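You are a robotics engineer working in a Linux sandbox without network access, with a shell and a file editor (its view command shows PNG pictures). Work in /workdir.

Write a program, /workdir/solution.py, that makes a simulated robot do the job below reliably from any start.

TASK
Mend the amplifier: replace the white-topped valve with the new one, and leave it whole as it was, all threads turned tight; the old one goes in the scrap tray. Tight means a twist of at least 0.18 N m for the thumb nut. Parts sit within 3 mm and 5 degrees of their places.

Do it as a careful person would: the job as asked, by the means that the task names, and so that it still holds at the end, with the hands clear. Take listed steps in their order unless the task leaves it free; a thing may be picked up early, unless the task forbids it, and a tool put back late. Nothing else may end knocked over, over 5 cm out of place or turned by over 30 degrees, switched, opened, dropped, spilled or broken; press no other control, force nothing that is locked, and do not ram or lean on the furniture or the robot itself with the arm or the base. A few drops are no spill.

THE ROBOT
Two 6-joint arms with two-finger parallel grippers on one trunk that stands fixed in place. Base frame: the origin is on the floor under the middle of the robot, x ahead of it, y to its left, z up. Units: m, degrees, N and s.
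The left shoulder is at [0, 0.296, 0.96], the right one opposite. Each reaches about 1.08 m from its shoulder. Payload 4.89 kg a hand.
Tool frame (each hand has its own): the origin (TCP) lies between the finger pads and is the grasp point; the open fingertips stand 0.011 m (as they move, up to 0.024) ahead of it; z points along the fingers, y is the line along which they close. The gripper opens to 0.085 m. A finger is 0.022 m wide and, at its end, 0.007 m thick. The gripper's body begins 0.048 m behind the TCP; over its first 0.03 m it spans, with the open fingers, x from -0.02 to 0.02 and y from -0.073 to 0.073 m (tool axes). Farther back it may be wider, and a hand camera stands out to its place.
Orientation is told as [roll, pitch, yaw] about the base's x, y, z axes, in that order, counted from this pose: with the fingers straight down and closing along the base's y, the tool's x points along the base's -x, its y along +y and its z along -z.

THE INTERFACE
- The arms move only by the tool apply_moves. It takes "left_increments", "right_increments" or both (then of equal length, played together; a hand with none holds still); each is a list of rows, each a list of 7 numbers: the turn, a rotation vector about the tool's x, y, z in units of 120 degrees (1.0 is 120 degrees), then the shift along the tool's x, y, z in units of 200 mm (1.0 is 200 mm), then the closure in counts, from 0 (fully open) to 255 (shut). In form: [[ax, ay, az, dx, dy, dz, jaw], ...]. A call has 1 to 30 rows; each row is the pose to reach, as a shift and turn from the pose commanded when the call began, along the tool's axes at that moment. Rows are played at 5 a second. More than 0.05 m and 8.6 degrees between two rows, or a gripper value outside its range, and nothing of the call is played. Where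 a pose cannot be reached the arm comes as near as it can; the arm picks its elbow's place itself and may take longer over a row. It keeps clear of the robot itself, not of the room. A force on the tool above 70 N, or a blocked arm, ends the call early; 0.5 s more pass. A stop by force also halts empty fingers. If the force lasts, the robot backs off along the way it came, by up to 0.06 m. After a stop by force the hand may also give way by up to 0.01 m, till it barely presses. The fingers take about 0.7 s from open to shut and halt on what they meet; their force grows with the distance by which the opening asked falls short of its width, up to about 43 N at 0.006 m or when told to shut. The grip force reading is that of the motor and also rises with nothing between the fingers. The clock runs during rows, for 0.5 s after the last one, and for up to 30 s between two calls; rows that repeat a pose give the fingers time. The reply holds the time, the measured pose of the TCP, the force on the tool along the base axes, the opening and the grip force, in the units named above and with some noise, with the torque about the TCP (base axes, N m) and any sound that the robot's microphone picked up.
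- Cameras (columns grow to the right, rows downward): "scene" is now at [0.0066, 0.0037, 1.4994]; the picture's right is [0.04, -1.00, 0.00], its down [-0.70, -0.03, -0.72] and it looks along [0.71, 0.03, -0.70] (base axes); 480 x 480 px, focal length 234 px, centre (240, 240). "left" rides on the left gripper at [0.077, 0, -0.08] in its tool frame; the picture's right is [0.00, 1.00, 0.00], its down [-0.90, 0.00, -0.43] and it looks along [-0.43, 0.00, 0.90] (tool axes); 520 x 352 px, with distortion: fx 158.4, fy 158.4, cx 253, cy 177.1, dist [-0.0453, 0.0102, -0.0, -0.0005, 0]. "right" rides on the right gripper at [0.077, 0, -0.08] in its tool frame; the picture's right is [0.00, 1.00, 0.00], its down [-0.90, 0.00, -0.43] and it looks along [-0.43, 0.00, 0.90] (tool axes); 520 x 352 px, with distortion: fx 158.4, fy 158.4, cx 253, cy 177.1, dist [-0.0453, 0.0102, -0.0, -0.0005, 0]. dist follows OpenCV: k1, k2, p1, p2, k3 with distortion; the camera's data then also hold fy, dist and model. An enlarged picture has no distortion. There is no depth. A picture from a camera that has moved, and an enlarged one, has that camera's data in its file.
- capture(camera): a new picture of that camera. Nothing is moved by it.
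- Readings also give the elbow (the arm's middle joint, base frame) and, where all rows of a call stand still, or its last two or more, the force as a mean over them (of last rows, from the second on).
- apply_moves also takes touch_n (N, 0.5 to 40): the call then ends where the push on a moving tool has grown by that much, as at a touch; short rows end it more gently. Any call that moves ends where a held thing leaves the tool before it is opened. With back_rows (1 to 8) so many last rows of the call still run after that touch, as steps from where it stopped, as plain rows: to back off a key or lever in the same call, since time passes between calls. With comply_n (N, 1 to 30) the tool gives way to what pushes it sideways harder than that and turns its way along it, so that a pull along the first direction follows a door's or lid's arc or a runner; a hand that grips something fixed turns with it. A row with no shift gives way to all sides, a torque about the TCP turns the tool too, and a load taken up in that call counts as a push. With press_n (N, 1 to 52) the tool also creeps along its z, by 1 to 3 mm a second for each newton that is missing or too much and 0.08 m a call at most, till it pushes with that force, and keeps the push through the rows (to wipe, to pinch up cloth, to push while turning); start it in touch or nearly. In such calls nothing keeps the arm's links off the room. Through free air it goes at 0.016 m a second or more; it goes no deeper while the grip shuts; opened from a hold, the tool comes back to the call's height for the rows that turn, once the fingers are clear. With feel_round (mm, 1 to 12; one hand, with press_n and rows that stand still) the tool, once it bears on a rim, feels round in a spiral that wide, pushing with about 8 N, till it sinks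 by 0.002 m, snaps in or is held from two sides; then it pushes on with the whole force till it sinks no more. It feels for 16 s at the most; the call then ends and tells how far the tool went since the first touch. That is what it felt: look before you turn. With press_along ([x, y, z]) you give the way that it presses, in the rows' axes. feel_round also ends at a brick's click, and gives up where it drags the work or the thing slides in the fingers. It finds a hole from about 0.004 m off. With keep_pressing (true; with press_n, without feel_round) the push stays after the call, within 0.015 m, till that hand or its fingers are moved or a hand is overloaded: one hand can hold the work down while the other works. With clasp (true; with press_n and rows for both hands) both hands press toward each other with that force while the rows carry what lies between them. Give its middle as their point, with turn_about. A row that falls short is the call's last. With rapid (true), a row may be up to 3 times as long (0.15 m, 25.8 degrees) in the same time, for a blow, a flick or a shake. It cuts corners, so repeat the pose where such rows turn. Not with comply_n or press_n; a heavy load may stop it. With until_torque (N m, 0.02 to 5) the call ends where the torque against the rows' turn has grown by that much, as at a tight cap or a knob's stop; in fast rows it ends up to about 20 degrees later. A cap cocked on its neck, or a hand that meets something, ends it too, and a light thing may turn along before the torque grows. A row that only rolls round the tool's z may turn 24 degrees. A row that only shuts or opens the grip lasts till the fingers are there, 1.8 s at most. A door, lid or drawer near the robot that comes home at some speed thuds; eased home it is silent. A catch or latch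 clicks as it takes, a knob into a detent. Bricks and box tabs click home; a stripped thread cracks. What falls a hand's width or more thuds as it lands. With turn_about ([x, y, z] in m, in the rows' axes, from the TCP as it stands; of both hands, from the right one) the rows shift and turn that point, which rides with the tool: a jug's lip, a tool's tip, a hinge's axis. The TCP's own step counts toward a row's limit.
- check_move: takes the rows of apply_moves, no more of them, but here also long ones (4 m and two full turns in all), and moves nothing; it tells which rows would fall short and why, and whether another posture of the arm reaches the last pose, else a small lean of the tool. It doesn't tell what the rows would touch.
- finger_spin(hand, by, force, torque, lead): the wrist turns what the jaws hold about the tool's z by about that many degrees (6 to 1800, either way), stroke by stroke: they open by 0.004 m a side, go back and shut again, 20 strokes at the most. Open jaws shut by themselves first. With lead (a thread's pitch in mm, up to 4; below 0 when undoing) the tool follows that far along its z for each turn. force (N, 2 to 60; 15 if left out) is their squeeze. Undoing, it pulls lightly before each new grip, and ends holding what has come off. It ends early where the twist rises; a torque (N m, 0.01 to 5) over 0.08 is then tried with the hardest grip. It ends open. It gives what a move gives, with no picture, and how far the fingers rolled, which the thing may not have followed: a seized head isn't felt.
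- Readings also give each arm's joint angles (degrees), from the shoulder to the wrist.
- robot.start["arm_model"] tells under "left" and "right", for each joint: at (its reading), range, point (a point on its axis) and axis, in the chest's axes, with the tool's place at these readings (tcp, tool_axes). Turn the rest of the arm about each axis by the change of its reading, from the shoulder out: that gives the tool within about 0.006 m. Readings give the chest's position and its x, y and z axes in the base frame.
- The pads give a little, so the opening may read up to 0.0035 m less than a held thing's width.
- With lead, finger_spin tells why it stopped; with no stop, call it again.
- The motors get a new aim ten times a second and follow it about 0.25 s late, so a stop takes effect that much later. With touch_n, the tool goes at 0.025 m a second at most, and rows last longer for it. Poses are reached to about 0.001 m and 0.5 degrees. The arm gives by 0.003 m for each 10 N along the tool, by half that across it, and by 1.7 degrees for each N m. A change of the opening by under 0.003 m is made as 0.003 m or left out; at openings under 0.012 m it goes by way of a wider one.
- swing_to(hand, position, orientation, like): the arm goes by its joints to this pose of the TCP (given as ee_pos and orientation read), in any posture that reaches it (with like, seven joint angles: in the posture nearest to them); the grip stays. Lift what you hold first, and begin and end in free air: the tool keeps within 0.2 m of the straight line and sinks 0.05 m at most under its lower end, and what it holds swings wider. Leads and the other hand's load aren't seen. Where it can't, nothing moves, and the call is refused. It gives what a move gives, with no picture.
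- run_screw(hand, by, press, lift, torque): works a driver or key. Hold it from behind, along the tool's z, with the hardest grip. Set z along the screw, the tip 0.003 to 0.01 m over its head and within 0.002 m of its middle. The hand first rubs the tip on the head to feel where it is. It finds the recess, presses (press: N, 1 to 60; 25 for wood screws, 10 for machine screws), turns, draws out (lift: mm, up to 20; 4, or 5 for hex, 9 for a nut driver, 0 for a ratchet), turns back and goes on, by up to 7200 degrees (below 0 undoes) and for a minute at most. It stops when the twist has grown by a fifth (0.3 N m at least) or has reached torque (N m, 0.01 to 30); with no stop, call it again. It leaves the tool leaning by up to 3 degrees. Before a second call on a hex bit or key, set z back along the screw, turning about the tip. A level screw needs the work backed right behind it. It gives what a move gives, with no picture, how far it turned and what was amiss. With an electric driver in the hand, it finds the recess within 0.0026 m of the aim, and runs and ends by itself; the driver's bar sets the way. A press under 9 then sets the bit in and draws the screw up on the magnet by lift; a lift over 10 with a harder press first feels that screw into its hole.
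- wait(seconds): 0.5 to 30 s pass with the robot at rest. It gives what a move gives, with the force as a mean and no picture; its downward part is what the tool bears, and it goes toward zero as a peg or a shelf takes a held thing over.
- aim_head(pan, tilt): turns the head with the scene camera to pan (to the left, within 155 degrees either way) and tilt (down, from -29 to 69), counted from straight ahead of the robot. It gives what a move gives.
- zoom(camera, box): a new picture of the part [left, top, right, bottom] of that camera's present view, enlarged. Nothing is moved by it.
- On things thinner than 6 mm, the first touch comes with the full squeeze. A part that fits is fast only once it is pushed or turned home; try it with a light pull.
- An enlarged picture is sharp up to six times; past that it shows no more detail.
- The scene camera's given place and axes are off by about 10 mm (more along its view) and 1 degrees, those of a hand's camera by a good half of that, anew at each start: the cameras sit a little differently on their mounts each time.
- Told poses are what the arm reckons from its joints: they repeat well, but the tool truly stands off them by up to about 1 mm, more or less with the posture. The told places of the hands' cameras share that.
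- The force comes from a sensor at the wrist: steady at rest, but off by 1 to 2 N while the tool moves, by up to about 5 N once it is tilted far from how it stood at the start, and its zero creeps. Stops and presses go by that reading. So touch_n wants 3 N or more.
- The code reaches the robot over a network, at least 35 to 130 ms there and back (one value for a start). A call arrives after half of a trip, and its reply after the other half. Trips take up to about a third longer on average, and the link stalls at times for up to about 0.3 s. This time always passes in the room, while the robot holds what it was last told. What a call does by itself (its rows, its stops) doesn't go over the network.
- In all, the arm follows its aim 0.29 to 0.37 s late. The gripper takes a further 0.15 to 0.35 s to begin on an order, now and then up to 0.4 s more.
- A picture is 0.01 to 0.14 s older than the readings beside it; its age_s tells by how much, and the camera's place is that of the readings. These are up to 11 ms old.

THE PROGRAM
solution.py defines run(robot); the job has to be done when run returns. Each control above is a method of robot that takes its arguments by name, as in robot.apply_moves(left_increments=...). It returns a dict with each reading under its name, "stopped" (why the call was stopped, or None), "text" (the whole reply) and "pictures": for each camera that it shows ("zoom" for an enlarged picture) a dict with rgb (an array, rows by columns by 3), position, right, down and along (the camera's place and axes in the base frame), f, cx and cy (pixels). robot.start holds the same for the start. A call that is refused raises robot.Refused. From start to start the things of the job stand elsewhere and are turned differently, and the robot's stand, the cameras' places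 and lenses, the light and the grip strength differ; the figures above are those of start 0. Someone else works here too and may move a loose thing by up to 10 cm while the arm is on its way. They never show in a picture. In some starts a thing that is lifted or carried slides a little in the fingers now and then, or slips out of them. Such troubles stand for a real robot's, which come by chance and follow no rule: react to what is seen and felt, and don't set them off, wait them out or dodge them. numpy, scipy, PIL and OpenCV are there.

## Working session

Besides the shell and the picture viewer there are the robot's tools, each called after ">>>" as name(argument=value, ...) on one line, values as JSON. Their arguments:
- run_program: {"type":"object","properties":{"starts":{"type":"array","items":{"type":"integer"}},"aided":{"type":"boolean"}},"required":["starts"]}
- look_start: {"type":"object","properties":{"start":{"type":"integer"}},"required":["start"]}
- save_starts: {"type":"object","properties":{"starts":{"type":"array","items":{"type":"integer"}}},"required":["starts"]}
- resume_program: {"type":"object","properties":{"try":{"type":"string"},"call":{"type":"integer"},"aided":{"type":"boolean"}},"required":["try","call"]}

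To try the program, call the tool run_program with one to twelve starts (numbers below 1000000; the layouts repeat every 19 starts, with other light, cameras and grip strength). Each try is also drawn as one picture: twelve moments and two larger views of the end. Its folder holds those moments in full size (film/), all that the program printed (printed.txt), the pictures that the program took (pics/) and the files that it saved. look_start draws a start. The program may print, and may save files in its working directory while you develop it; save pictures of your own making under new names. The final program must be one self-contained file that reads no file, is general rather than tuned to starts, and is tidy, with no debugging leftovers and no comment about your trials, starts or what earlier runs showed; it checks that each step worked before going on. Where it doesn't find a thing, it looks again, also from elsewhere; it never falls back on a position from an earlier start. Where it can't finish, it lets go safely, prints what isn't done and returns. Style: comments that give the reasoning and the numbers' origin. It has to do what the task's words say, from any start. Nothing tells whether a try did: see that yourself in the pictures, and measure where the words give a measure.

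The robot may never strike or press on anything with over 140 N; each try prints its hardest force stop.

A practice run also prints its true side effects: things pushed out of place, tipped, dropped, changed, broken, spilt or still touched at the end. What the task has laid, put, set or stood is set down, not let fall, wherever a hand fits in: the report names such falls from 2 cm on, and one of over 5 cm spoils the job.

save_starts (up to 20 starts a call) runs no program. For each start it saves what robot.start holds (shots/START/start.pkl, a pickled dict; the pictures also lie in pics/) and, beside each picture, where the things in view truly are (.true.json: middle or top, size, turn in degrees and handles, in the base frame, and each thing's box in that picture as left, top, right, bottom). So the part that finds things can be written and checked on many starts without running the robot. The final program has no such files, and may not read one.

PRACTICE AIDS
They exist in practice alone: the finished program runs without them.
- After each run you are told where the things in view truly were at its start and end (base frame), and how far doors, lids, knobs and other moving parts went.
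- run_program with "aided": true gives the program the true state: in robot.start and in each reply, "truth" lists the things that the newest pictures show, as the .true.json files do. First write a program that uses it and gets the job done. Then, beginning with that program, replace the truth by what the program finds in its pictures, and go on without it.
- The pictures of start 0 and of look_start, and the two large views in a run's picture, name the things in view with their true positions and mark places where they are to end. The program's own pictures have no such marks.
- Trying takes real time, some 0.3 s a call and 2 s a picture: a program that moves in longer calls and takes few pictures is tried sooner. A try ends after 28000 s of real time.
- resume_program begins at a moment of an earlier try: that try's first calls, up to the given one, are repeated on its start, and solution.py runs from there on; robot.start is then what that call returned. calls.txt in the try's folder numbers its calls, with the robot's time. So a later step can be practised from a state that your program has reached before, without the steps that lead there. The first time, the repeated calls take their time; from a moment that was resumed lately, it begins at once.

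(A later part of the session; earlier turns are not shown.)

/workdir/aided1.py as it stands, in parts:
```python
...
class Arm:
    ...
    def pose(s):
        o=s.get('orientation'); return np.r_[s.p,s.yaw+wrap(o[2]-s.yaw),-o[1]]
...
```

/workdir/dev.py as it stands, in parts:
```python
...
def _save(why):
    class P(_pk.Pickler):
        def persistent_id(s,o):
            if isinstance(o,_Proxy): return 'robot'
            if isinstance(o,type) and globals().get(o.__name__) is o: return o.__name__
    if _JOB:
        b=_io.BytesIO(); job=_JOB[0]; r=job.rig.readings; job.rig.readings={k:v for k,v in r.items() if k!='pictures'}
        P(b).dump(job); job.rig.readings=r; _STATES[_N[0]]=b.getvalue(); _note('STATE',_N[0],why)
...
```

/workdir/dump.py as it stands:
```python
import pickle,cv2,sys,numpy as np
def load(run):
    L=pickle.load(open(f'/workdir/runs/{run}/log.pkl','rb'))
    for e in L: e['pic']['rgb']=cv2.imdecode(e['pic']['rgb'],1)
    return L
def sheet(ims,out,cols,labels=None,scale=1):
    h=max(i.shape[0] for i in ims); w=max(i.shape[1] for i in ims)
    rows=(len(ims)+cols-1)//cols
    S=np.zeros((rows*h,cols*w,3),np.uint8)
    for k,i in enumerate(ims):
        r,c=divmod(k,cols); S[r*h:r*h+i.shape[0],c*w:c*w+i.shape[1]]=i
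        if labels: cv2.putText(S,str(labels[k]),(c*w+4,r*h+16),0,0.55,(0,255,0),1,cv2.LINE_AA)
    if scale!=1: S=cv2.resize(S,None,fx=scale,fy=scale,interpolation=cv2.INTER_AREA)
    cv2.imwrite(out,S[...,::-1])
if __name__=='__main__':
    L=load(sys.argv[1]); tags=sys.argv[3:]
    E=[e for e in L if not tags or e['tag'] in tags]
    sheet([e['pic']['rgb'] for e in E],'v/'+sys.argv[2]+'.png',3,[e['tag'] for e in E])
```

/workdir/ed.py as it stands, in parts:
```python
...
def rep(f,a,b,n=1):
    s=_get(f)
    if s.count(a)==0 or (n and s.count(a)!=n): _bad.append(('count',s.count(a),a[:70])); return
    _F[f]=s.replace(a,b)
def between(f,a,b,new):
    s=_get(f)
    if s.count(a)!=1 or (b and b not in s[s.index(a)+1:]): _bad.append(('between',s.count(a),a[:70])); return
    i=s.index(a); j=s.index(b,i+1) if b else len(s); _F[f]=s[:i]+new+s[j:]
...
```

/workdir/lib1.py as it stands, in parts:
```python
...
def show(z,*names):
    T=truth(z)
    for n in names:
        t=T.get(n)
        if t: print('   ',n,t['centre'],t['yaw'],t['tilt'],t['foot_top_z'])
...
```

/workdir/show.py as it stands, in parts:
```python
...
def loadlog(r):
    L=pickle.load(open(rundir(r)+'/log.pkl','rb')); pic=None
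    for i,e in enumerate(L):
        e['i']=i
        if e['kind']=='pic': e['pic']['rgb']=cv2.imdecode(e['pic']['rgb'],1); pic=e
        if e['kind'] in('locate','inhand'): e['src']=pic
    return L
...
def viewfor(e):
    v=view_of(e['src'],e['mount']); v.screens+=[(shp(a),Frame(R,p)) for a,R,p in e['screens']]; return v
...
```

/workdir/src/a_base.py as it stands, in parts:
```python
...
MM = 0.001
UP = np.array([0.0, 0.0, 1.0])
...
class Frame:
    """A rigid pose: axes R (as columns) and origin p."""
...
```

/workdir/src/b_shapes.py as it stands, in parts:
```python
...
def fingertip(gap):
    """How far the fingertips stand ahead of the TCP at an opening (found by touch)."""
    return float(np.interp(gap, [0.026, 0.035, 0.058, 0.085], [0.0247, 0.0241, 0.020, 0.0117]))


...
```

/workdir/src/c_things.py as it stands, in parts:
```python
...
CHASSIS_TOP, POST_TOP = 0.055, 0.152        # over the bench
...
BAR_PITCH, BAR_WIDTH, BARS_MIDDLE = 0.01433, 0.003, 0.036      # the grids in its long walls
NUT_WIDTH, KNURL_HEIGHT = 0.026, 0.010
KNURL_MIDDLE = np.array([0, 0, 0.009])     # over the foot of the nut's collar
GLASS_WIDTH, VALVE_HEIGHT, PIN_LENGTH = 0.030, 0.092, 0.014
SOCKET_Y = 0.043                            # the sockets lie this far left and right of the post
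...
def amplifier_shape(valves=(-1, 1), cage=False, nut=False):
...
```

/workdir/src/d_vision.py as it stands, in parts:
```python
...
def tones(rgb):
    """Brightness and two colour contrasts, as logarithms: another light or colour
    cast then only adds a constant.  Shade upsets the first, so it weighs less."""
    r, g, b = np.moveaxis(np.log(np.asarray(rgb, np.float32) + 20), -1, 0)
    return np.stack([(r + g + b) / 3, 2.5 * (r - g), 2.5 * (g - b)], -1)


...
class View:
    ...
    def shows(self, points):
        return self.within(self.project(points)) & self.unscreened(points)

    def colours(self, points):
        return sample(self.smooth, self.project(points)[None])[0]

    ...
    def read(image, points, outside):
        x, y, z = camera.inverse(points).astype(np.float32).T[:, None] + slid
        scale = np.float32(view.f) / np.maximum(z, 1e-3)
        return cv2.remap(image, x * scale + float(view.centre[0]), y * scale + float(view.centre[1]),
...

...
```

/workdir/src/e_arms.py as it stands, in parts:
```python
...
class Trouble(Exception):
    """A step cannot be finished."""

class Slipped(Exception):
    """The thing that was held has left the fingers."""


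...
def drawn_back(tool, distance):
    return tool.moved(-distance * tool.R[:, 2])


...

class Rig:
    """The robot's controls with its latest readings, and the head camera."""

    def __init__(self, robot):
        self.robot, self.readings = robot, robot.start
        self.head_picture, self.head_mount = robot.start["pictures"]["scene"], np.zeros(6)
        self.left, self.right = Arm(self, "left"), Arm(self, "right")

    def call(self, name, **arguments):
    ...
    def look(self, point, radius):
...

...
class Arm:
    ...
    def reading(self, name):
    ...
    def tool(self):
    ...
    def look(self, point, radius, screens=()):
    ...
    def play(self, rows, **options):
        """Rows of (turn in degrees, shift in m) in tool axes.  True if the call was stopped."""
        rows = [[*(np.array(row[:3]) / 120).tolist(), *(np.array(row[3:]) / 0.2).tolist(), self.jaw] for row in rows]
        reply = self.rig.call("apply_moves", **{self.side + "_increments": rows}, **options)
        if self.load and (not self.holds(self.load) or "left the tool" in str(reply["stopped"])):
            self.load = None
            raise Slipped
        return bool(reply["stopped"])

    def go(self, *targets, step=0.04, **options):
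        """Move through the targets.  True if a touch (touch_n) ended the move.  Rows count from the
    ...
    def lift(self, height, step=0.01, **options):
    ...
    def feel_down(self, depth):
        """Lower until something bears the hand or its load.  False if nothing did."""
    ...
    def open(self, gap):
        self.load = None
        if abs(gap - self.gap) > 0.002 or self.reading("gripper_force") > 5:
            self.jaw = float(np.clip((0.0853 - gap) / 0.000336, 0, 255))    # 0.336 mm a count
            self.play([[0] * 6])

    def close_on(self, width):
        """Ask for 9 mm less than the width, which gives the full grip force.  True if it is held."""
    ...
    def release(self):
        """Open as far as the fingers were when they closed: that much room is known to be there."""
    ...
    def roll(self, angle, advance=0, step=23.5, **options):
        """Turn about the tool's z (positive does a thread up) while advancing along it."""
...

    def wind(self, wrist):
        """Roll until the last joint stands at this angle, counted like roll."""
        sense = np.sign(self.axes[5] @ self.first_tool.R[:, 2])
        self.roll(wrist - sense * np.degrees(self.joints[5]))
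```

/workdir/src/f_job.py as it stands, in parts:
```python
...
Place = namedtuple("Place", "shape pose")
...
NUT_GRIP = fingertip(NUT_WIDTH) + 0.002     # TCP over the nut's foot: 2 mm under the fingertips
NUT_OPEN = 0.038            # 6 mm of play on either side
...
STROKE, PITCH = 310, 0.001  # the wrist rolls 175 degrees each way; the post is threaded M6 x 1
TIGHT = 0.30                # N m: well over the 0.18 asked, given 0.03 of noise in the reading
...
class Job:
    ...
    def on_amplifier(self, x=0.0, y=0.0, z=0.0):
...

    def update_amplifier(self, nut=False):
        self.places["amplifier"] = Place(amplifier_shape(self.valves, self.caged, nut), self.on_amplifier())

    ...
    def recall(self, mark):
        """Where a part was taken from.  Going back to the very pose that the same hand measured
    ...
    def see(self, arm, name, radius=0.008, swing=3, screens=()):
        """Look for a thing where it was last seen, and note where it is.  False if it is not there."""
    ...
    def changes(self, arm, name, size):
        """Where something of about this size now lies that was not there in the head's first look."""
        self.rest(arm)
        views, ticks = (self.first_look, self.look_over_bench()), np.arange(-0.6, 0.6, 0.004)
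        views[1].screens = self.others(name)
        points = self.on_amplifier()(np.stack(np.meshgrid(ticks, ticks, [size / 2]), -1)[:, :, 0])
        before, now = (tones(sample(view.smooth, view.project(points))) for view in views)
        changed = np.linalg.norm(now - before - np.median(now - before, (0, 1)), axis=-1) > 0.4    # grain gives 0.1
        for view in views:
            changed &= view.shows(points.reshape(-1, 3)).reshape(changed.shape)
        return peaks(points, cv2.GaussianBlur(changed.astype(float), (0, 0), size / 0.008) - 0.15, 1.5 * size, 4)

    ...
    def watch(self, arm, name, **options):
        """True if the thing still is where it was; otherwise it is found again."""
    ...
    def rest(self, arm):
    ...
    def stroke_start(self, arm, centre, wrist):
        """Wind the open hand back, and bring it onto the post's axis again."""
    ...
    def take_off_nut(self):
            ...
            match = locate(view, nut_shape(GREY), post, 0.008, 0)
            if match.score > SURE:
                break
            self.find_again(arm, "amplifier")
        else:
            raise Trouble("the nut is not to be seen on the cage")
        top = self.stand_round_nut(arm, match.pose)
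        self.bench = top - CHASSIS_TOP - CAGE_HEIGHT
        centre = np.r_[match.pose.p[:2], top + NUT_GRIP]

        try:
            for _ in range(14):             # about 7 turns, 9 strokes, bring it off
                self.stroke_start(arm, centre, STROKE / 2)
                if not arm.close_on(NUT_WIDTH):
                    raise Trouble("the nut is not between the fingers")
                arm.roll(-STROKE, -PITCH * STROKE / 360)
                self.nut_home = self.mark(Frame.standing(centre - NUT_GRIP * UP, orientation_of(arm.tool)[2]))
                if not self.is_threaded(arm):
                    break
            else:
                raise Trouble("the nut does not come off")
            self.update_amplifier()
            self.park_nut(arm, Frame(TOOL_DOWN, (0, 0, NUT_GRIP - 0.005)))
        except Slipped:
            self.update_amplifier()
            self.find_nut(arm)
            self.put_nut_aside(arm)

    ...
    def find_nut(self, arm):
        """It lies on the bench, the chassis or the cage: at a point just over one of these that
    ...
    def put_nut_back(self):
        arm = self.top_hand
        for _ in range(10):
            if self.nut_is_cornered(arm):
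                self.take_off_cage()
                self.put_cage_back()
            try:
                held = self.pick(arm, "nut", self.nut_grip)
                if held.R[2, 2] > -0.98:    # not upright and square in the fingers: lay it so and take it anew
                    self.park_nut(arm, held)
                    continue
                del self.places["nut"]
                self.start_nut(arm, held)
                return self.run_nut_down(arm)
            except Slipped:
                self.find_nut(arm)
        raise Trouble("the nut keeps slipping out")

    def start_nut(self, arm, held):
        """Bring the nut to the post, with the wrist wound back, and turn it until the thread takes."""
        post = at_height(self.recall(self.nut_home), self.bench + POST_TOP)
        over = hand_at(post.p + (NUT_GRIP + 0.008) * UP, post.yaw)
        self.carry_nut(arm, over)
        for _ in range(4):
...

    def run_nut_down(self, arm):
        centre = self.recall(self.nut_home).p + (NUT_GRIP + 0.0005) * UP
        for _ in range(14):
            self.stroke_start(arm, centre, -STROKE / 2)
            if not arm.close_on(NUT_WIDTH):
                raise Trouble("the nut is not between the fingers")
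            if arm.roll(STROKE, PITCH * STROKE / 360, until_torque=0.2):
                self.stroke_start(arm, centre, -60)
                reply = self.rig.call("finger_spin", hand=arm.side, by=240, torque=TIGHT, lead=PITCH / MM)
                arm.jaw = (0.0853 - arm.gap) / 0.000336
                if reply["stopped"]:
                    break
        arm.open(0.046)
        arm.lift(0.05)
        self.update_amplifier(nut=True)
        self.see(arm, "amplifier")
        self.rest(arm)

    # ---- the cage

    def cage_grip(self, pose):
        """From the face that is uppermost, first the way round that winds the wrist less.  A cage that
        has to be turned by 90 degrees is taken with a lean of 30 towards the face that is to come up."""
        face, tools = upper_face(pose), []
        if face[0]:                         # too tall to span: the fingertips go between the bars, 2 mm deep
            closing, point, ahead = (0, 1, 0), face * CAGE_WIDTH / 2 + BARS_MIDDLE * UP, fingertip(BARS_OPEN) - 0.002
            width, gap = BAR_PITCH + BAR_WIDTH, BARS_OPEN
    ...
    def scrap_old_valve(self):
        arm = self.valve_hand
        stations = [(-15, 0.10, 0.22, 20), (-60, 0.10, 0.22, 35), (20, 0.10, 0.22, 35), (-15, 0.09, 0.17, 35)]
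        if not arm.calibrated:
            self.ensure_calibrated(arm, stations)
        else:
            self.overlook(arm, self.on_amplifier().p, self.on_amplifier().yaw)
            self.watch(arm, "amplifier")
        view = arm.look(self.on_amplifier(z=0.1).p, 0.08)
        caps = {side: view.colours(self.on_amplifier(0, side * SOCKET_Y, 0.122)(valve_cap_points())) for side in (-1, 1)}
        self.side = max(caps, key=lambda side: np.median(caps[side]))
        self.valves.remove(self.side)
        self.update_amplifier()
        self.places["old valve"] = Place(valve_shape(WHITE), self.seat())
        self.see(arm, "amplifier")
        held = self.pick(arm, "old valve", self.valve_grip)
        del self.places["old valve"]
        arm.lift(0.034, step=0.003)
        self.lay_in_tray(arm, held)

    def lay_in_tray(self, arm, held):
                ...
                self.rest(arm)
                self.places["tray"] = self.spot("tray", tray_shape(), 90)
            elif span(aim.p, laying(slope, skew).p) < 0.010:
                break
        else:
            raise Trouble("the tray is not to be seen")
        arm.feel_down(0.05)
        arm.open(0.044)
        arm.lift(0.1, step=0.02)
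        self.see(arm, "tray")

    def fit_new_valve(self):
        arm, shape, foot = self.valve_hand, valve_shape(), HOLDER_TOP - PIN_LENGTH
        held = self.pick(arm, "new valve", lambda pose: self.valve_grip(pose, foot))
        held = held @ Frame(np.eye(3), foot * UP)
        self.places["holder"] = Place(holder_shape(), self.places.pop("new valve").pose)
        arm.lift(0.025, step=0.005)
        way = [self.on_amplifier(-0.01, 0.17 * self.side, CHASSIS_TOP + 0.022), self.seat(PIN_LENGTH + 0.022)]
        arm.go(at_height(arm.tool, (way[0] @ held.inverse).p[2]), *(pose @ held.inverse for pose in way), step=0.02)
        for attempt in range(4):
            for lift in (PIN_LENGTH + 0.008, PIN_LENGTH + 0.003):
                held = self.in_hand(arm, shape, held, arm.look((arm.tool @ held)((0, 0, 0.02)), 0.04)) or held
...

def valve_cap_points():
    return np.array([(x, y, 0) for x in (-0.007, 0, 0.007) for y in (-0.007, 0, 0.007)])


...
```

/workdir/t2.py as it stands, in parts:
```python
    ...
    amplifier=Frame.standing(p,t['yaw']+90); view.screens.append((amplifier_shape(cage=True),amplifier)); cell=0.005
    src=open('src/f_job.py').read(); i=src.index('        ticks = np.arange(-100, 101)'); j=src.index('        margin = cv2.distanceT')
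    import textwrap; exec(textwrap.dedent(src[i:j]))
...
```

```bash
cd /workdir && cat build.py dev.py inj.py exb.py ed.py summ.py show.py; cat mock.py | head -80; ls runs | tail -20
```

```text
import sys,glob
def text(parts='abcdefgh'):
    return ''.join(open(f).read() for f in sorted(glob.glob('/workdir/src/[%s]_*.py'%parts)))
if __name__=='__main__':
    t=text()
    if len(sys.argv)>1:
        for f in sys.argv[1:]: t+='\n\n'+open(f).read()
    open('/workdir/solution.py','w').write(t); compile(t,'solution.py','exec'); print(len(t.split('\n')),'lines')
    import symtable,builtins,re
    top=symtable.symtable(t,'s','exec'); known={s.get_name() for s in top.get_symbols() if s.is_assigned() or s.is_imported() or s.is_namespace()}|set(dir(builtins)); used=set()
    def walk(tb):
        for s in tb.get_symbols():
            if s.is_referenced() and (s.is_global() or tb is top):
                used.add(s.get_name())
                if s.get_name() not in known: print('UNDEFINED',s.get_name(),'in',tb.get_name())
        for c in tb.get_children(): walk(c)
    walk(top)
    base=text(); defs=set(re.findall(r'def (\w+)',base))
    for m in set(re.findall(r'(?:self|arm|view|rig)\.(\w+)\(',base))-defs: print('no method',m)
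    if len(sys.argv)==1:
        print('unused',[k for k in known-used-set(dir(builtins)) if k!='run'],[d for d in defs if len(re.findall(r'\b'+d+r'\b',base))<2 and not d.startswith('__') and d!='run'])
# ======== development wrapper
import pickle as _pk, traceback as _tb, time as _time
_LOG=[]; _T={}; _last={}
def _fmt(a,n=1): return '['+' '.join(f'{x:.{n}f}' for x in np.ravel(a))+']'
def _stack(): return '/'.join(f.name for f in _tb.extract_stack()[:-2] if f.name in vars(Job) and f.name not in('steps',))
def _note(*a):
    _LOG.append(dict(kind='note',text=' '.join(map(str,a)),t=_last.get('time_s')))
class _Proxy:
    def __init__(s,robot): s._r=robot; s.start=dict(robot.start); s.Refused=robot.Refused; s._take(robot.start)
    def _inject(s,k):
        # test aid: open the fingers once on the way, to practise the recoveries
        h='left' if 'left_increments' in k else 'right'; rows=k[h+'_increments']
        if '_plan' not in vars(s):
            rng=np.random.default_rng(int(1e4*abs(sum(s.start['left_ee_pos'])+sum(s.start['right_ee_pos'])))+SEED); s._plan=[[INJECT[rng.integers(len(INJECT))],rng.uniform(0.05,0.95)]] if INJECT else []
        for p in s._plan:
            if all(w in _stack() for w in p[0].split()) and len(rows)>=8 and _last[h+'_gripper_force']>10 and 'touch_n' not in k and 'press_n' not in k:
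                s._plan.remove(p); n=int(p[1]*len(rows)); rows=[list(x) for x in rows[:n+4]]; j=rows[0][6]
                rows+=[list(rows[-1]) for _ in range(n+9-len(rows))]
                for x in rows[n:n+4]: x[6]=max(j-55,0)
                print('INJECT',p[0],n,'of',len(k[h+'_increments'])); return dict(k,**{h+'_increments':rows[:30]})
        return k
    def _take(s,r):
        for t in r.get('truth',[]): _T[t['name']]=t
        if 'left_ee_pos' in r: _last.update({k:v for k,v in r.items() if k not in('pictures','truth','text','arm_model')})
    def __getattr__(s,name):
        def f(**k):
            if name=='apply_moves': k=s._inject(k)
            r=getattr(s._r,name)(**k); s._take(r); _N[0]+=1
            if name in('zoom','capture'):
                pic=dict(list(r['pictures'].values())[0]); pic['rgb']=cv2.imencode('.jpg',pic['rgb'],[cv2.IMWRITE_JPEG_QUALITY,97,cv2.IMWRITE_JPEG_SAMPLING_FACTOR,cv2.IMWRITE_JPEG_SAMPLING_FACTOR_444])[1]
                _LOG.append(dict(kind='pic',tag=_stack(),cam=k['camera'],pic=pic,read=dict(_last),truth=dict(_T),t=_last.get('time_s')))
            else:
                h='left' if ('left_increments' in k or k.get('hand')=='left') else 'right'
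                extra=[l[:160] for l in r['text'].split('\n') if not l.startswith(('time_s','left','right','chest','head'))]
                rows=k.get(h+'_increments')
                _LOG.append(dict(kind='move',name=name,tag=_stack(),hand=h,opts={a:b for a,b in k.items() if 'incr' not in a},rows=rows and (len(rows),rows[-1]),read=dict(_last),extra=extra,stopped=r['stopped'],t=_last.get('time_s')))
                if any(('heard' in l and l not in('heard: pop','heard: snap')) or 'left the tool' in l or 'blocked' in l or '70 N' in l for l in extra): print(_last['time_s'],_stack()[-50:],[l[:75] for l in extra])
            return r
        return f
def _wrapfit():
    global locate, fit, resolve
    _res=resolve
    def res(views,shape,guesses,radius,*a,**k):
        m=_res(views,shape,guesses,radius,*a,**k)
        if views: rec('locate',views[-1],shape,m.pose,m.quality,guess=(guesses[0].R,guesses[0].p),radius='res',swing=0)
        return m
    resolve=res
    _loc,_fit,_inh=locate,fit,Job.in_hand
    def rec(kind,view,shape,pose,score,**k):
        _LOG.append(dict(kind=kind,tag=_stack(),f=view.f,c=view.centre,mount=view.mount.copy(),R=pose.R,p=pose.p,score=score,shape=dict(vars(shape)),screens=[(dict(vars(a)),b.R,b.p) for a,b in view.screens[1:]],t=_last.get('time_s'),**k))
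    def loc(view,shape,guess,radius,swing,*a,**k):
        m=_loc(view,shape,guess,radius,swing,*a,**k); rec('locate',view,shape,m.pose,m.score,guess=(guess.R,guess.p),radius=radius,swing=swing); return m
    def inh(self,arm,shape,expected,view,*a,**k):
        r=_inh(self,arm,shape,expected,view,*a,**k); pose=arm.tool@(r or expected)
        rec('inhand',view,shape,pose,judge(view,shape,pose),ok=r is not None,guess=((arm.tool@expected).R,(arm.tool@expected).p)); return r
    locate=loc; Job.in_hand=inh
_N=[0]; _STATES={}; _JOB=[]
import io as _io
def _save(why):
    class P(_pk.Pickler):
        def persistent_id(s,o):
            if isinstance(o,_Proxy): return 'robot'
            if isinstance(o,type) and globals().get(o.__name__) is o: return o.__name__
    if _JOB:
        b=_io.BytesIO(); job=_JOB[0]; r=job.rig.readings; job.rig.readings={k:v for k,v in r.items() if k!='pictures'}
        P(b).dump(job); job.rig.readings=r; _STATES[_N[0]]=b.getvalue(); _note('STATE',_N[0],why)
def _load(robot,path,n):
    class U(_pk.Unpickler):
        def persistent_load(s,k): return robot if k=='robot' else globals()[k]
    job=U(_io.BytesIO(_pk.load(open(path+'/state.pkl','rb'))[n])).load(); _N[0]=n; _JOB[:]=[job]
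    _last.update({k:v for k,v in job.rig.readings.items() if k not in('pictures','truth','text','arm_model')}); return job
def _hook():
    init=Job.__init__
    def new(self,robot): init(self,robot); _JOB[:]=[self]
    Job.__init__=new
    def saving(name):
        f=getattr(Job,name)
        def g(self,*a,**k): _save(name); return f(self,*a,**k)
        setattr(Job,name,g)
    for name in('take_off_cage','scrap_old_valve','fit_new_valve','put_cage_back','put_nut_back','find_nut','find_cage','find_valve'):
        if hasattr(Job,name): saving(name)
_run=run
def run(robot):
    _wrapfit(); _hook()
    try: _run(_Proxy(robot))
    except Exception as e: print('CRASH',repr(e),[f'{f.name}:{f.lineno}' for f in _tb.extract_tb(e.__traceback__)][-5:])
    finally: _pk.dump(_LOG,open('log.pkl','wb')); _pk.dump(_STATES,open('state.pkl','wb'))
    print('time',_last.get('time_s'))
INJECT=[];SEED=1
def _run(robot):
    import os
    run_,n=RES
    job=_load(robot,'/workdir/runs/'+run_,n)
import sys,atexit
_F={}; _bad=[]
def _get(f):
    if f not in _F: _F[f]=open('/workdir/src/'+f).read()
    return _F[f]
def rep(f,a,b,n=1):
    s=_get(f)
    if s.count(a)==0 or (n and s.count(a)!=n): _bad.append(('count',s.count(a),a[:70])); return
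    _F[f]=s.replace(a,b)
def between(f,a,b,new):
    s=_get(f)
    if s.count(a)!=1 or (b and b not in s[s.index(a)+1:]): _bad.append(('between',s.count(a),a[:70])); return
    i=s.index(a); j=s.index(b,i+1) if b else len(s); _F[f]=s[:i]+new+s[j:]
def _end():
    import os
    if _bad: print('NOT APPLIED',_bad,flush=True); os._exit(1)
    for f,s in _F.items(): open('/workdir/src/'+f,'w').write(s)
atexit.register(_end)
exec(open('/workdir/show.py').read().split("if __name__")[0])
for d in sorted(glob.glob(f'/workdir/runs/{sys.argv[1]}*')):
    try: L=pickle.load(open(d+'/log.pkl','rb'))
    except Exception as e: print(d,'no log'); continue
    sl=[(e['t'],e['tag'].split('/')[0],e['tag'].split('/')[-1]) for e in L if e['kind']=='move' and 'left the tool' in str(e['stopped'])]
    ih=[(e['tag'].split('/')[0][:9],round(1000*np.linalg.norm(e['p']-e['guess'][1]))) for e in L if e['kind']=='inhand' and (not e['ok'] or np.linalg.norm(e['p']-e['guess'][1])>0.004)]
    fd=[e['text'].split()[-1] for e in L if e['kind']=='note' and 'find' in e['text']]
    F=max(np.abs(e['read'][e['hand']+'_ft_force']).max() for e in L if e['kind']=='move')
    print(d.split('/')[-1],L[-1]['t'],'slips',sl,'slid',ih,'finds',fd,'Fmax',F)
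exec(open('/workdir/off.py').read())
import glob
def rundir(r):
    return sorted(glob.glob(f'/workdir/runs/*{r}'))[-1] if not r.startswith('/') else r
def loadlog(r):
    L=pickle.load(open(rundir(r)+'/log.pkl','rb')); pic=None
    for i,e in enumerate(L):
        e['i']=i
        if e['kind']=='pic': e['pic']['rgb']=cv2.imdecode(e['pic']['rgb'],1); pic=e
        if e['kind'] in('locate','inhand'): e['src']=pic
    return L
def shp(d):
    s=Shape(1); s.__dict__.update(d); return s
def viewfor(e):
    v=view_of(e['src'],e['mount']); v.screens+=[(shp(a),Frame(R,p)) for a,R,p in e['screens']]; return v
def fmt(a,n=1): return '['+' '.join(f'{x:.{n}f}' for x in np.ravel(a))+']'
def nearest(e):
    pose=Frame(e['R'],e['p']); best=None
    for n,t in e['src']['truth'].items():
        if not any(w in n for w in('amplifier','valve','nut','scrap')) or n in('valve holder','scrap tray'): continue
        t.setdefault('tilt',0)
        if n=='guitar amplifier': c=np.array(t['centre'])-0.021*heading(t['yaw']+90); c[2]=.85
        elif 'centre' in t: c=np.array(t['centre']); c[2]=t['foot_top_z'][0] if t['tilt']<10 else c[2]
        else: c=np.array([*t['top'][:2],.85])
        d=np.linalg.norm(c-pose.p)
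        if best is None or d<best[0]: best=(d,n,(pose.p-c)*1000,wrap(pose.yaw-t['yaw']-90),t.get('tilt'))
    return f'{best[1][:8]} err{fmt(best[2])} {best[3]:.1f} tt{best[4]}' if best else ''
def line(e):
    if e['kind']=='move':
        r=e['read'];h=e['hand']; o={k:v for k,v in e['opts'].items() if k not in('press_along','turn_about')}
        return f"{e['i']} {e['t']} {e['tag'].split('/',1)[-1][-38:]} {h[0]} n{e['rows'][0] if e['rows'] else e['name']} {fmt(np.array(r[h+'_ee_pos'])*1000)} {fmt(r[h+'_orientation'])} F{fmt(r[h+'_ft_force'])} Tz{r[h+'_ft_torque'][2]} g{r[h+'_finger_gap']*1000:.1f}/{r[h+'_gripper_force']:.0f} {o or ''} {'STOP' if e['stopped'] else ''} {[x for x in e['extra'] if 'heard' in x or 'left the' in x] or ''}"
    if e['kind'] in('locate','inhand'):
        pose=Frame(e['R'],e['p']); g=Frame(*e['guess'])
        return f"{e['i']} {e['t']} {e['tag'][-48:]} {e['kind'][:3].upper()} {e['src']['cam'][0]} r{e.get('radius','')} s={e['score']:.2f} d{fmt((pose.p-g.p)*1000)} {wrap(pose.yaw-g.yaw):.1f} tilt{pose.tilt:.1f} {nearest(e)}"
    if e['kind']=='note': return f"{e['i']} {e['t']} NOTE {e['text']}"
def draw(E,out='v/a.png',cols=4,spots=False):
    ims=[overlay(viewfor(e),shp(e['shape']),Frame(e['R'],e['p']),spots=spots) if e['kind']!='pic' else e['pic']['rgb'] for e in E]
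    ims=[cv2.resize(i,(352,352),interpolation=cv2.INTER_AREA) if i.shape[0]==480 else i for i in ims]
    sheet(ims,'/workdir/'+out,cols,[f"{e['i']} {e['tag'][-30:]} {e.get('score',0):.2f}" for e in E],0.9 if cols>3 else 1)
if __name__=='__main__':
    L=loadlog(sys.argv[1]); mode=sys.argv[2]
    if mode=='pics': draw([L[int(i)] for i in sys.argv[3:]],cols=4 if len(sys.argv)>12 else 3)
    else:
        a,b=(int(sys.argv[3]),int(sys.argv[4])) if len(sys.argv)>3 else (0,10**6)
        for e in L[a:b]:
            if e['kind']!='pic' and (mode=='all' or (mode=='see')==(e['kind']!='move')): print(line(e))
exec(open('/workdir/show.py').read().split("if __name__")[0])
import json
class FakeRobot:
    Refused=Exception
    def __init__(s,start): s.start=start
def _go(self,*targets,step=0.04,**o):
    poses=self.plan(targets,0.1,20)
    if poses is None: raise Trouble(f'no reach {np.round(targets[-1].p,2)} {orientation_of(targets[-1]).round()}')
    j=self.joints
    for p in poses: j=self.solve(p,j)
    r=self.rig.readings; a=np.array(r[self.side+'_joint angles'],float); a[self.MOVING]=np.degrees(j)
    r[self.side+'_joint angles']=a; r[self.side+'_ee_pos']=poses[-1].p; r[self.side+'_orientation']=orientation_of(poses[-1]); return False
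Arm.go=_go
def mock(k):
    st=pickle.load(open(f'/workdir/shots/{k}/start.pkl','rb')); job=Job(FakeRobot(st)); T={}
    for f in glob.glob(f'/workdir/shots/{k}/**/*.true.json',recursive=True):
        d=json.load(open(f)); d=d if isinstance(d,list) else d.get('things',d)
        for t in d: T[t['name']]=t
    c=T['valve cage']; job.places['amplifier']=Place(amplifier_shape(cage=True,nut=True),Frame.standing([*c['centre'][:2],.85],c['yaw']+90))
    t=T['scrap']; job.places['tray']=Place(tray_shape(),Frame.standing([*t['top'][:2],.85],t['yaw']+90))
    t=T['new valve']; job.places['new valve']=Place(spare_shape(),Frame.standing([*t['centre'][:2],.85],t['yaw']+90))
    job.side=1; job.T=T
    for a in(job.rig.left,job.rig.right): job.rest(a)
    return job
035_start28
036_start28
037_start28
038_start28
039_start28
040_start28
041_start25
041_start26
041_start28
042_start27
042_start29
042_start30
043_start31
043_start32
043_start33
043_start34
043_start35
043_start36
043_start37
043_start38
```

```bash
cd /workdir && python3 show.py 043_start33 all | tail -32; python3 - <<'E'
exec(open('/workdir/show.py').read().split("if __name__")[0])
for r in ('043_start33','043_start34','043_start35','043_start31'):
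    L=loadlog(r)
    for e in L:
        if e['kind']=='move' and e['name']=='finger_spin': print(r,e['stopped'],e['extra'])
E
cat off.py | head -50
```

```text
242 371.7 run_nut_down/stroke_start r n14 [649.8 -133.5 1018.9] [0.0 0.1 169.6] F[0.0 0.2 0.1] Tz-0.01 g36.8/0   
243 372.6 run_nut_down/stroke_start r n1 [649.8 -133.6 1017.8] [0.0 0.1 169.4] F[-0.4 -0.2 0.0] Tz-0.01 g36.8/0   
244 374.9 run_nut_down r n1 [649.8 -133.9 1017.9] [0.1 0.1 169.4] F[-0.1 0.1 0.0] Tz-0.01 g24.0/37   
245 378.5 run_nut_down r n14 [649.9 -134.3 1017.1] [0.0 0.1 -140.7] F[0.9 1.0 0.2] Tz0.02 g24.0/37 {'until_torque': 0.2}  
246 379.9 run_nut_down/stroke_start r n1 [649.9 -134.3 1017.1] [0.0 0.1 -140.7] F[0.9 0.0 0.0] Tz-0.01 g36.8/0   
247 383.4 run_nut_down/stroke_start r n14 [650.0 -134.2 1016.7] [-0.1 -0.2 169.1] F[0.3 -0.4 -0.1] Tz-0.02 g36.8/0   
248 384.3 run_nut_down/stroke_start r n1 [648.9 -134.1 1017.8] [-0.1 0.3 169.0] F[0.3 -0.3 0.4] Tz-0.03 g36.8/0   
249 386.6 run_nut_down r n1 [648.9 -133.8 1017.9] [-0.1 0.3 169.1] F[0.4 -0.2 0.6] Tz-0.01 g24.0/35   
250 390.2 run_nut_down r n14 [649.3 -134.7 1017.0] [0.3 0.0 -141.1] F[-0.5 -2.5 0.5] Tz0.02 g24.0/35 {'until_torque': 0.2}  
251 391.5 run_nut_down/stroke_start r n1 [649.5 -133.8 1016.8] [0.3 0.0 -141.2] F[0.8 0.4 0.0] Tz0.0 g36.8/0   
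252 395.1 run_nut_down/stroke_start r n14 [649.3 -133.9 1016.7] [0.1 0.3 169.6] F[0.5 -0.1 -0.3] Tz-0.02 g36.8/0   
253 396.0 run_nut_down/stroke_start r n1 [649.5 -133.9 1017.0] [0.1 -0.1 169.5] F[0.1 0.3 -0.1] Tz-0.01 g36.8/0   
254 398.3 run_nut_down r n1 [649.5 -134.0 1017.0] [0.1 -0.1 169.5] F[0.4 0.4 -0.1] Tz-0.01 g24.0/37   
255 401.9 run_nut_down r n14 [649.8 -134.7 1016.2] [-0.1 -0.2 -141.0] F[-1.2 -2.4 0.4] Tz0.02 g24.0/37 {'until_torque': 0.2}  
256 403.2 run_nut_down/stroke_start r n1 [649.9 -133.4 1016.3] [-0.1 -0.2 -140.5] F[-0.2 0.5 0.5] Tz0.0 g36.8/0   
257 406.8 run_nut_down/stroke_start r n14 [649.9 -133.5 1016.5] [0.1 -0.2 169.0] F[-0.2 0.0 0.2] Tz-0.03 g36.8/0   
258 407.7 run_nut_down/stroke_start r n1 [649.4 -134.7 1016.0] [0.1 0.3 168.9] F[-0.1 0.5 -0.1] Tz-0.02 g36.8/0   
259 409.9 run_nut_down r n1 [649.6 -133.8 1016.6] [0.1 0.3 168.9] F[0.3 0.1 0.1] Tz0.01 g24.0/35   
260 413.5 run_nut_down r n14 [649.8 -134.4 1015.7] [0.2 0.1 -141.3] F[3.4 0.7 0.2] Tz0.02 g24.0/35 {'until_torque': 0.2}  
261 414.8 run_nut_down/stroke_start r n1 [649.7 -134.4 1015.7] [0.2 0.1 -140.9] F[0.0 0.2 -0.2] Tz-0.01 g36.8/0   
262 418.4 run_nut_down/stroke_start r n14 [649.3 -134.1 1016.1] [-0.1 0.0 169.2] F[0.0 -0.1 -0.5] Tz-0.01 g36.8/0   
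263 419.3 run_nut_down/stroke_start r n1 [649.3 -134.2 1017.0] [-0.1 0.0 169.0] F[0.0 -0.1 -0.2] Tz-0.01 g36.8/0   
264 421.3 run_nut_down r n1 [649.2 -133.9 1016.9] [-0.1 -0.1 169.0] F[-0.1 0.3 -0.3] Tz-0.03 g24.0/37   
265 424.9 run_nut_down r n14 [649.8 -134.4 1015.8] [0.1 -0.2 -126.3] F[0.7 -0.2 0.4] Tz-0.27 g24.0/36 {'until_torque': 0.2} STOP 
266 426.3 run_nut_down/stroke_start r n1 [649.8 -134.4 1015.9] [0.2 -0.2 -125.4] F[-0.1 -0.3 -0.1] Tz-0.02 g36.8/0   
267 428.8 run_nut_down/stroke_start r n9 [649.8 -134.5 1015.8] [0.0 -0.1 74.1] F[0.1 0.2 0.4] Tz-0.02 g36.8/0   
268 429.8 run_nut_down/stroke_start r n1 [649.7 -134.6 1017.0] [-0.1 0.4 74.0] F[0.3 -0.3 -0.1] Tz-0.01 g36.8/0   
269 443.7 run_nut_down r nfinger_spin [649.9 -134.3 1017.2] [-0.1 0.4 51.0] F[0.3 0.2 0.3] Tz-0.02 g39.2/0 {'hand': 'right', 'by': 240, 'torque': 0.3, 'lead': 1.0} STOP 
270 445.1 run_nut_down r n1 [649.9 -134.3 1017.2] [-0.1 0.4 51.0] F[0.1 0.3 0.2] Tz-0.02 g46.0/0   
271 447.0 run_nut_down r n6 [650.0 -134.2 1067.0] [-0.1 0.4 51.0] F[-0.6 0.2 -0.1] Tz-0.02 g46.0/0   
273 447.0 put_nut_back/run_nut_down/see LOC r r0.008 s=0.73 d[-0.1 -0.2 0.3] 0.0 tilt0.0 guitar a err[-0.5 -1.0 0.5] -0.1 tt0
274 450.7 run_nut_down/rest/travel r n12 [400.4 -499.8 1220.6] [0.1 0.0 0.1] F[0.2 0.2 -0.2] Tz-0.02 g46.0/0   
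043_start33 the twist at the wrist rose to the torque asked for ['fingers rolled: 19.0', 'strokes: 2', 'stopped: the twist at the wrist rose to the torque asked for']
043_start34 the twist at the wrist rose to the torque asked for ['fingers rolled: 41.0', 'strokes: 2', 'stopped: the twist at the wrist rose to the torque asked for']
043_start35 the twist at the wrist rose to the torque asked for ['fingers rolled: 9.0', 'strokes: 2', 'stopped: the twist at the wrist rose to the torque asked for']
043_start31 the twist at the wrist rose to the torque asked for ['fingers rolled: 20.0', 'strokes: 2', 'stopped: the twist at the wrist rose to the torque asked for']
import sys; sys.path.insert(0,'/workdir')
import build, time
from dump import *
exec(compile(build.text(),'sol','exec'))
def tool_of(e):
    h=e['cam']; r=e['read']
    return Frame(Rotation.from_euler('xyz',r[h+'_orientation'],degrees=True).as_matrix()@TOOL_DOWN,r[h+'_ee_pos'])
def view_of(e,mount):
    sc=[] if e['cam']=='scene' else [(gripper_shape(e['read'][e['cam']+'_finger_gap']),tool_of(e))]
    return View(e['pic'],mount,sc)
def overlay(v,shape,pose,im=None,gamma=0.7,spots=False,scale=1):
    if im is None:
        im=(255*(v.rgb/255)**gamma).astype(np.uint8)
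        if scale!=1: im=cv2.resize(im,None,fx=scale,fy=scale,interpolation=cv2.INTER_CUBIC)
    P,n=v.facing_edges(shape,pose); k=v.shows(P); u=(v.project(P)+.5)*scale-.5
    for (x,y),kk,nn in zip(u,k,n):
        if abs(x)<5000 and abs(y)<5000:
            t=np.array([nn[1],-nn[0]])*1.2
            cv2.line(im,(int((x-t[0])*16),int((y-t[1])*16)),(int((x+t[0])*16),int((y+t[1])*16)),(0,255,0) if kk else (255,0,255),1,cv2.LINE_AA,4)
    if spots:
        S=np.reshape(shape.spots,(-1,6)); S=S[~shape.hides(pose.inverse(v.camera.p),S[:,:3])]
        for (x,y),c in zip(v.project(pose(S[:,:3]))*scale,S[:,3:]):
            if abs(x)<5000 and abs(y)<5000:
                cv2.circle(im,(int(x),int(y)),3,(0,255,255),-1); cv2.circle(im,(int(x),int(y)),2,tuple(map(float,c)),-1)
    return im
def orthov(v,pose,ex,ey,o,rx,ry,s=5,grid=10):
    xs=np.arange(rx[0],rx[1],1/s); ys=np.arange(ry[0],ry[1],1/s)
    P=pose((np.array(o)+xs[None,:,None]*np.array(ex)+ys[:,None,None]*np.array(ey))*MM)
    im=cv2.remap(v.rgb,v.project(P).astype(np.float32),None,cv2.INTER_CUBIC)
    im=(255*(np.clip(im,0,255)/255.)**0.6).astype(np.uint8)
    for g in range(-300,300,grid):
        i=int(round((g-rx[0])*s)); j=int(round((g-ry[0])*s))
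        if 0<=i<len(xs): im[::4,i]=(0,255,255); cv2.putText(im,str(g),(i+1,10),0,0.35,(0,255,0))
        if 0<=j<len(ys): im[j,::4]=(0,255,255); cv2.putText(im,str(g),(1,j-1),0,0.35,(0,255,0))
    return im
def tpose(t,foot=None):
    c=t['centre']; return Frame.standing([c[0],c[1],t['foot_top_z'][0] if foot is None else foot],t['yaw']+90)
np.set_printoptions(precision=4,suppress=True,linewidth=160)
```

```bash
cd /workdir && python3 - <<'E'
exec(open('/workdir/show.py').read().split("if __name__")[0])
ims=[]
for d in sorted(glob.glob('runs/04[1-3]_*')):
    try: L=loadlog('/workdir/'+d)
    except Exception: continue
    E=[e for e in L if e['kind']=='locate' and 'lay_in_tray' in e['tag']]
    M=[e for e in L if e['kind']=='move' and 'lay_in_tray' in e['tag']]
    if len(E)<2: continue
    e=E[-1]; v=viewfor(e); tray=Frame(e['R'],e['p'])
    pts=tray(np.stack(np.meshgrid(np.arange(-60,61,3),np.arange(-42,43,3),[15.]),-1).reshape(-1,3)*MM)
    out=[]
    for e in (E[0],E[-1]):
        v=viewfor(e); k=v.shows(pts); t=tones(v.colours(pts))[k]; 
        out.append((round(k.mean(),2),np.percentile(t[:,1],[5,15,50,90]).round(2)))
    print(d,round(e['score'],2),out)
    ims.append(e['src']['pic']['rgb'])
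sheet(ims[:9],'/workdir/v/a.png',3,['']*9,0.7)
E
```

```text
runs/041_start25 0.66 [(np.float64(0.23), array([1.05, 1.53, 2.07, 2.22])), (np.float64(0.84), array([0.08, 0.2 , 1.84, 2.03]))]
runs/041_start26 0.66 [(np.float64(0.29), array([0.67, 1.7 , 2.18, 2.4 ])), (np.float64(0.92), array([0.11, 0.26, 1.88, 2.12]))]
runs/041_start28 0.61 [(np.float64(0.28), array([1.44, 1.7 , 2.  , 2.31])), (np.float64(0.9), array([0.18, 0.34, 1.93, 2.16]))]
runs/042_start27 0.65 [(np.float64(0.26), array([0.97, 1.6 , 2.1 , 2.3 ])), (np.float64(0.92), array([0.13, 0.27, 1.92, 2.09]))]
runs/042_start29 0.67 [(np.float64(0.27), array([1.23, 1.6 , 1.94, 2.18])), (np.float64(0.92), array([-0.08,  0.11,  1.7 ,  1.89]))]
runs/042_start30 0.57 [(np.float64(0.21), array([1.3 , 1.65, 1.99, 2.21])), (np.float64(0.83), array([0.01, 0.13, 1.77, 1.99]))]
runs/043_start31 0.63 [(np.float64(0.29), array([1.2 , 1.67, 1.97, 2.43])), (np.float64(0.94), array([0.18, 0.35, 1.98, 2.23]))]
runs/043_start32 0.63 [(np.float64(0.25), array([1.59, 1.82, 2.21, 2.35])), (np.float64(0.94), array([0.15, 0.33, 1.93, 2.09]))]
runs/043_start33 0.68 [(np.float64(0.24), array([0.99, 1.48, 1.92, 2.21])), (np.float64(0.73), array([0.01, 0.16, 1.76, 2.08]))]
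runs/043_start34 0.68 [(np.float64(0.27), array([0.91, 1.57, 2.19, 2.42])), (np.float64(0.91), array([0.12, 0.26, 1.95, 2.19]))]
runs/043_start35 0.62 [(np.float64(0.29), array([1.04, 1.67, 2.01, 2.34])), (np.float64(0.95), array([0.18, 0.36, 1.94, 2.1 ]))]
runs/043_start36 0.64 [(np.float64(0.21), array([1.37, 1.59, 2.2 , 2.37])), (np.float64(0.83), array([0.13, 0.25, 1.96, 2.16]))]
runs/043_start37 0.57 [(np.float64(0.28), array([0.97, 1.69, 1.98, 2.29])), (np.float64(0.92), array([0.16, 0.34, 1.86, 2.12]))]
```

View /workdir/v/a.png

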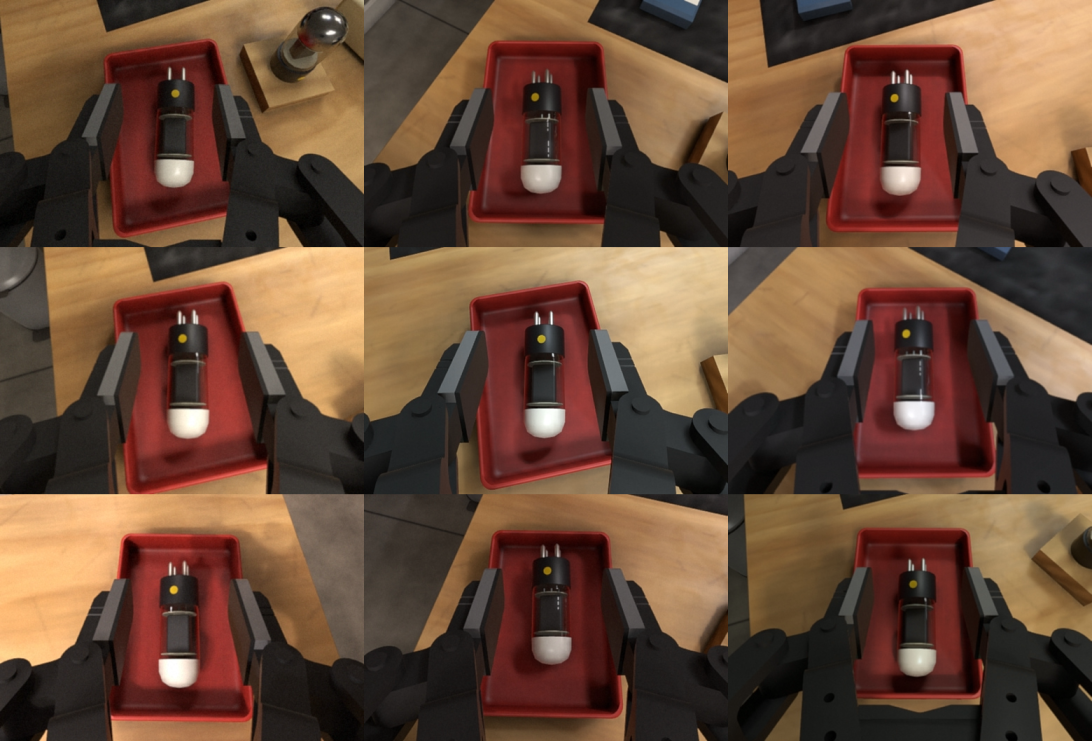

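```bash
cd /workdir && cat > p1.py <<'E'
from ed import *
f='f_job.py'
rep('c_things.py','NUT_WIDTH, KNURL_HEIGHT = 0.026, 0.010','NUT_WIDTH, NUT_HEIGHT, KNURL_HEIGHT = 0.026, 0.014, 0.010')
rep('e_arms.py','''class Slipped(Exception):
    """The thing that was held has left the fingers."""
''','''class Slipped(Exception):
    """The thing that was held has left the fingers; the steps catch this and look for it."""
''')
rep('e_arms.py','            raise Slipped\n','            raise Slipped(f"the {self.side} hand lost what it held")\n')
rep(f,'''        centre = np.r_[match.pose.p[:2], top + NUT_GRIP]

        try:
''','''        self.unscrew_nut(arm, np.r_[match.pose.p[:2], top + NUT_GRIP])

    def unscrew_nut(self, arm, centre):
        """The open fingers stand round the nut, with the TCP at the centre."""
        try:
''')
rep(f,'''                self.start_nut(arm, held)
                return self.run_nut_down(arm)
            except Slipped:
                self.find_nut(arm)
        raise Trouble("the nut keeps slipping out")
''','''                self.start_nut(arm, held)
            except Slipped:
                self.find_nut(arm)
                continue
            centre = self.recall(self.nut_home).p + (NUT_GRIP + 0.0005) * UP
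            if self.run_nut_down(arm, centre) and self.nut_is_down(arm, centre):
                self.update_amplifier(nut=True)
                return self.rest(arm)
            self.unscrew_nut(arm, centre)   # it is cocked or has not taken the thread: begin again
        raise Trouble("the nut does not go onto the post")
''')
between(f,'    def run_nut_down(self, arm):','    # ---- the cage','''    def run_nut_down(self, arm, centre):
        """Long strokes until it binds, then the wrist's own tightening.  True if it took the full twist."""
        for _ in range(14):
            self.stroke_start(arm, centre, -STROKE / 2)
            if not arm.close_on(NUT_WIDTH):
                raise Slipped("the nut is no longer on the post")
            if arm.roll(STROKE, PITCH * STROKE / 360, until_torque=0.2):
                self.stroke_start(arm, centre, -60)
                if arm.tighten(TIGHT, PITCH):
                    return True
        return False

    def nut_is_down(self, arm, centre):
        """Feel with the fingertips that the nut's top is no higher than it is when it bears on the cage."""
        arm.open(NUT_OPEN)
        arm.lift(NUT_HEIGHT + 0.008)
        arm.open(0.014)
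        arm.feel_down(0.02)
        down = arm.tool.p[2] - fingertip(arm.gap) < centre[2] - NUT_GRIP + NUT_HEIGHT + 0.002
        arm.lift(0.01)
        arm.open(NUT_OPEN)
        return down

''')
rep(f,'''                self.start_nut(arm, held)
            except Slipped:
                self.find_nut(arm)
                continue
            centre = self.recall(self.nut_home).p + (NUT_GRIP + 0.0005) * UP
            if self.run_nut_down(arm, centre) and self.nut_is_down(arm, centre):
                self.update_amplifier(nut=True)
                return self.rest(arm)
            self.unscrew_nut(arm, centre)   # it is cocked or has not taken the thread: begin again
''','''                self.start_nut(arm, held)
                centre = self.recall(self.nut_home).p + (NUT_GRIP + 0.0005) * UP
                if self.run_nut_down(arm, centre) and self.nut_is_down(arm, centre):
                    return self.rest(arm)
                self.unscrew_nut(arm, centre)   # it is cocked, or has not taken the thread
            except Slipped:
                self.find_nut(arm)
''')
rep(f,'''    def update_amplifier(self, nut=False):
        self.places["amplifier"] = Place(amplifier_shape(self.valves, self.caged, nut), self.on_amplifier())''','''    def update_amplifier(self):
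        self.places["amplifier"] = Place(amplifier_shape(self.valves, self.caged), self.on_amplifier())''')
rep('e_arms.py','''    def wind(self, wrist):''','''    def tighten(self, torque, pitch):
        """Let the wrist turn what is between the open fingers.  True if it met the torque."""
        reply = self.rig.call("finger_spin", hand=self.side, by=240, torque=torque, lead=pitch / MM)
        self.jaw = counts(self.gap)
        return "torque asked" in str(reply["stopped"])

    def wind(self, wrist):''')
rep('e_arms.py','''            self.jaw = float(np.clip((0.0853 - gap) / 0.000336, 0, 255))    # 0.336 mm a count
''','''            self.jaw = counts(gap)
''')
rep('e_arms.py','''class Rig:''','''def counts(gap):
    """The closure that gives an opening: 85.3 mm at 0, and 0.336 mm less for each count."""
    return float(np.clip((0.0853 - gap) / 0.000336, 0, 255))


class Rig:''')
rep(f,'''        self.update_amplifier()
        return self.see(arm, "amplifier")
''','''        self.update_amplifier()
        self.watch(arm, "amplifier")
        return True
''')
rep(f,'''        arm.lift(0.1, step=0.02)
        self.see(arm, "tray")
''','''        arm.lift(0.1, step=0.02)
        self.watch(arm, "tray")
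        if not self.tray_is_filled(arm):
            raise Slipped("the old valve is not in the tray")

    def tray_is_filled(self, arm):
        """A valve covers a fifth of the tray's floor, and is far less red (0.2 against 2)."""
        tray = self.places["tray"].pose
        points = tray(np.mgrid[-60:61:3, -42:43:3, 15:16].reshape(3, -1).T * MM)
        view = arm.look(tray.p, 0.1)
        red = tones(view.colours(points))[view.shows(points), 1]
        return (red < 0.8).sum() > 0.03 * len(points)
''')
between(f,'def valve_cap_points():',None,'''    # ---- giving up

    def let_go(self, arm):
        """Lower whatever the hand still holds until something bears it, and take the hand away."""
        with suppress(Trouble, Slipped):
            if arm.load and not arm.lift(self.bench + 0.03 - arm.tool.p[2], step=0.005, touch_n=3.5):
                arm.feel_down(0.03)
        with suppress(Trouble):
            if arm.reading("gripper_force") > 5:
                arm.release()
            arm.go(drawn_back(arm.tool, 0.05), step=0.015)
        with suppress(Trouble):
            self.rest(arm)


def run(robot):
    job = Job(robot)
    steps = job.steps()
    for k, (_, step) in enumerate(steps):
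        try:
            step()
        except Exception as trouble:        # whatever went wrong, nothing may be left hanging in a hand
            for arm in (job.rig.left, job.rig.right):
                job.let_go(arm)
            print(f"Stopped, because {trouble}. Not done: {'; '.join(name for name, _ in steps[k:])}.")
            return
    print("The amplifier is mended.")
''')
rep(f,'''        caps = {side: view.colours(self.on_amplifier(0, side * SOCKET_Y, 0.122)(valve_cap_points())) for side in (-1, 1)}
        self.side = max(caps, key=lambda side: np.median(caps[side]))
''','''        cap = np.mgrid[-7:8:7, -7:8:7, 81:82].reshape(3, -1).T * MM + (0, 0, CHASSIS_TOP - PIN_LENGTH)
        self.side = max((-1, 1), key=lambda side: np.median(view.colours(self.on_amplifier(y=side * SOCKET_Y)(cap))))
''')
rep(f,'''        self.rest(arm)


    # ---- giving up''','''        self.rest(arm)

    # ---- giving up''')
E
python3 p1.py && python3 - <<'E'
import re
s=open('/workdir/dev.py').read()
s=s.replace('''    def saving(name):''','''    lg=Job.let_go
    def letgo(self,arm):
        import sys
        e=sys.exc_info()[1]
        if arm.side=='left': print('GAVE UP',repr(e),[f'{f.name}:{f.lineno}' for f in _tb.extract_tb(e.__traceback__)][-5:]); _save('giveup')
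        return lg(self,arm)
    Job.let_go=letgo
    def saving(name):''')
open('/workdir/dev.py','w').write(s)
E
python3 build.py && python3 build.py inj.py dev.py
```

```text
1756 lines
unused [] []
1856 lines
```

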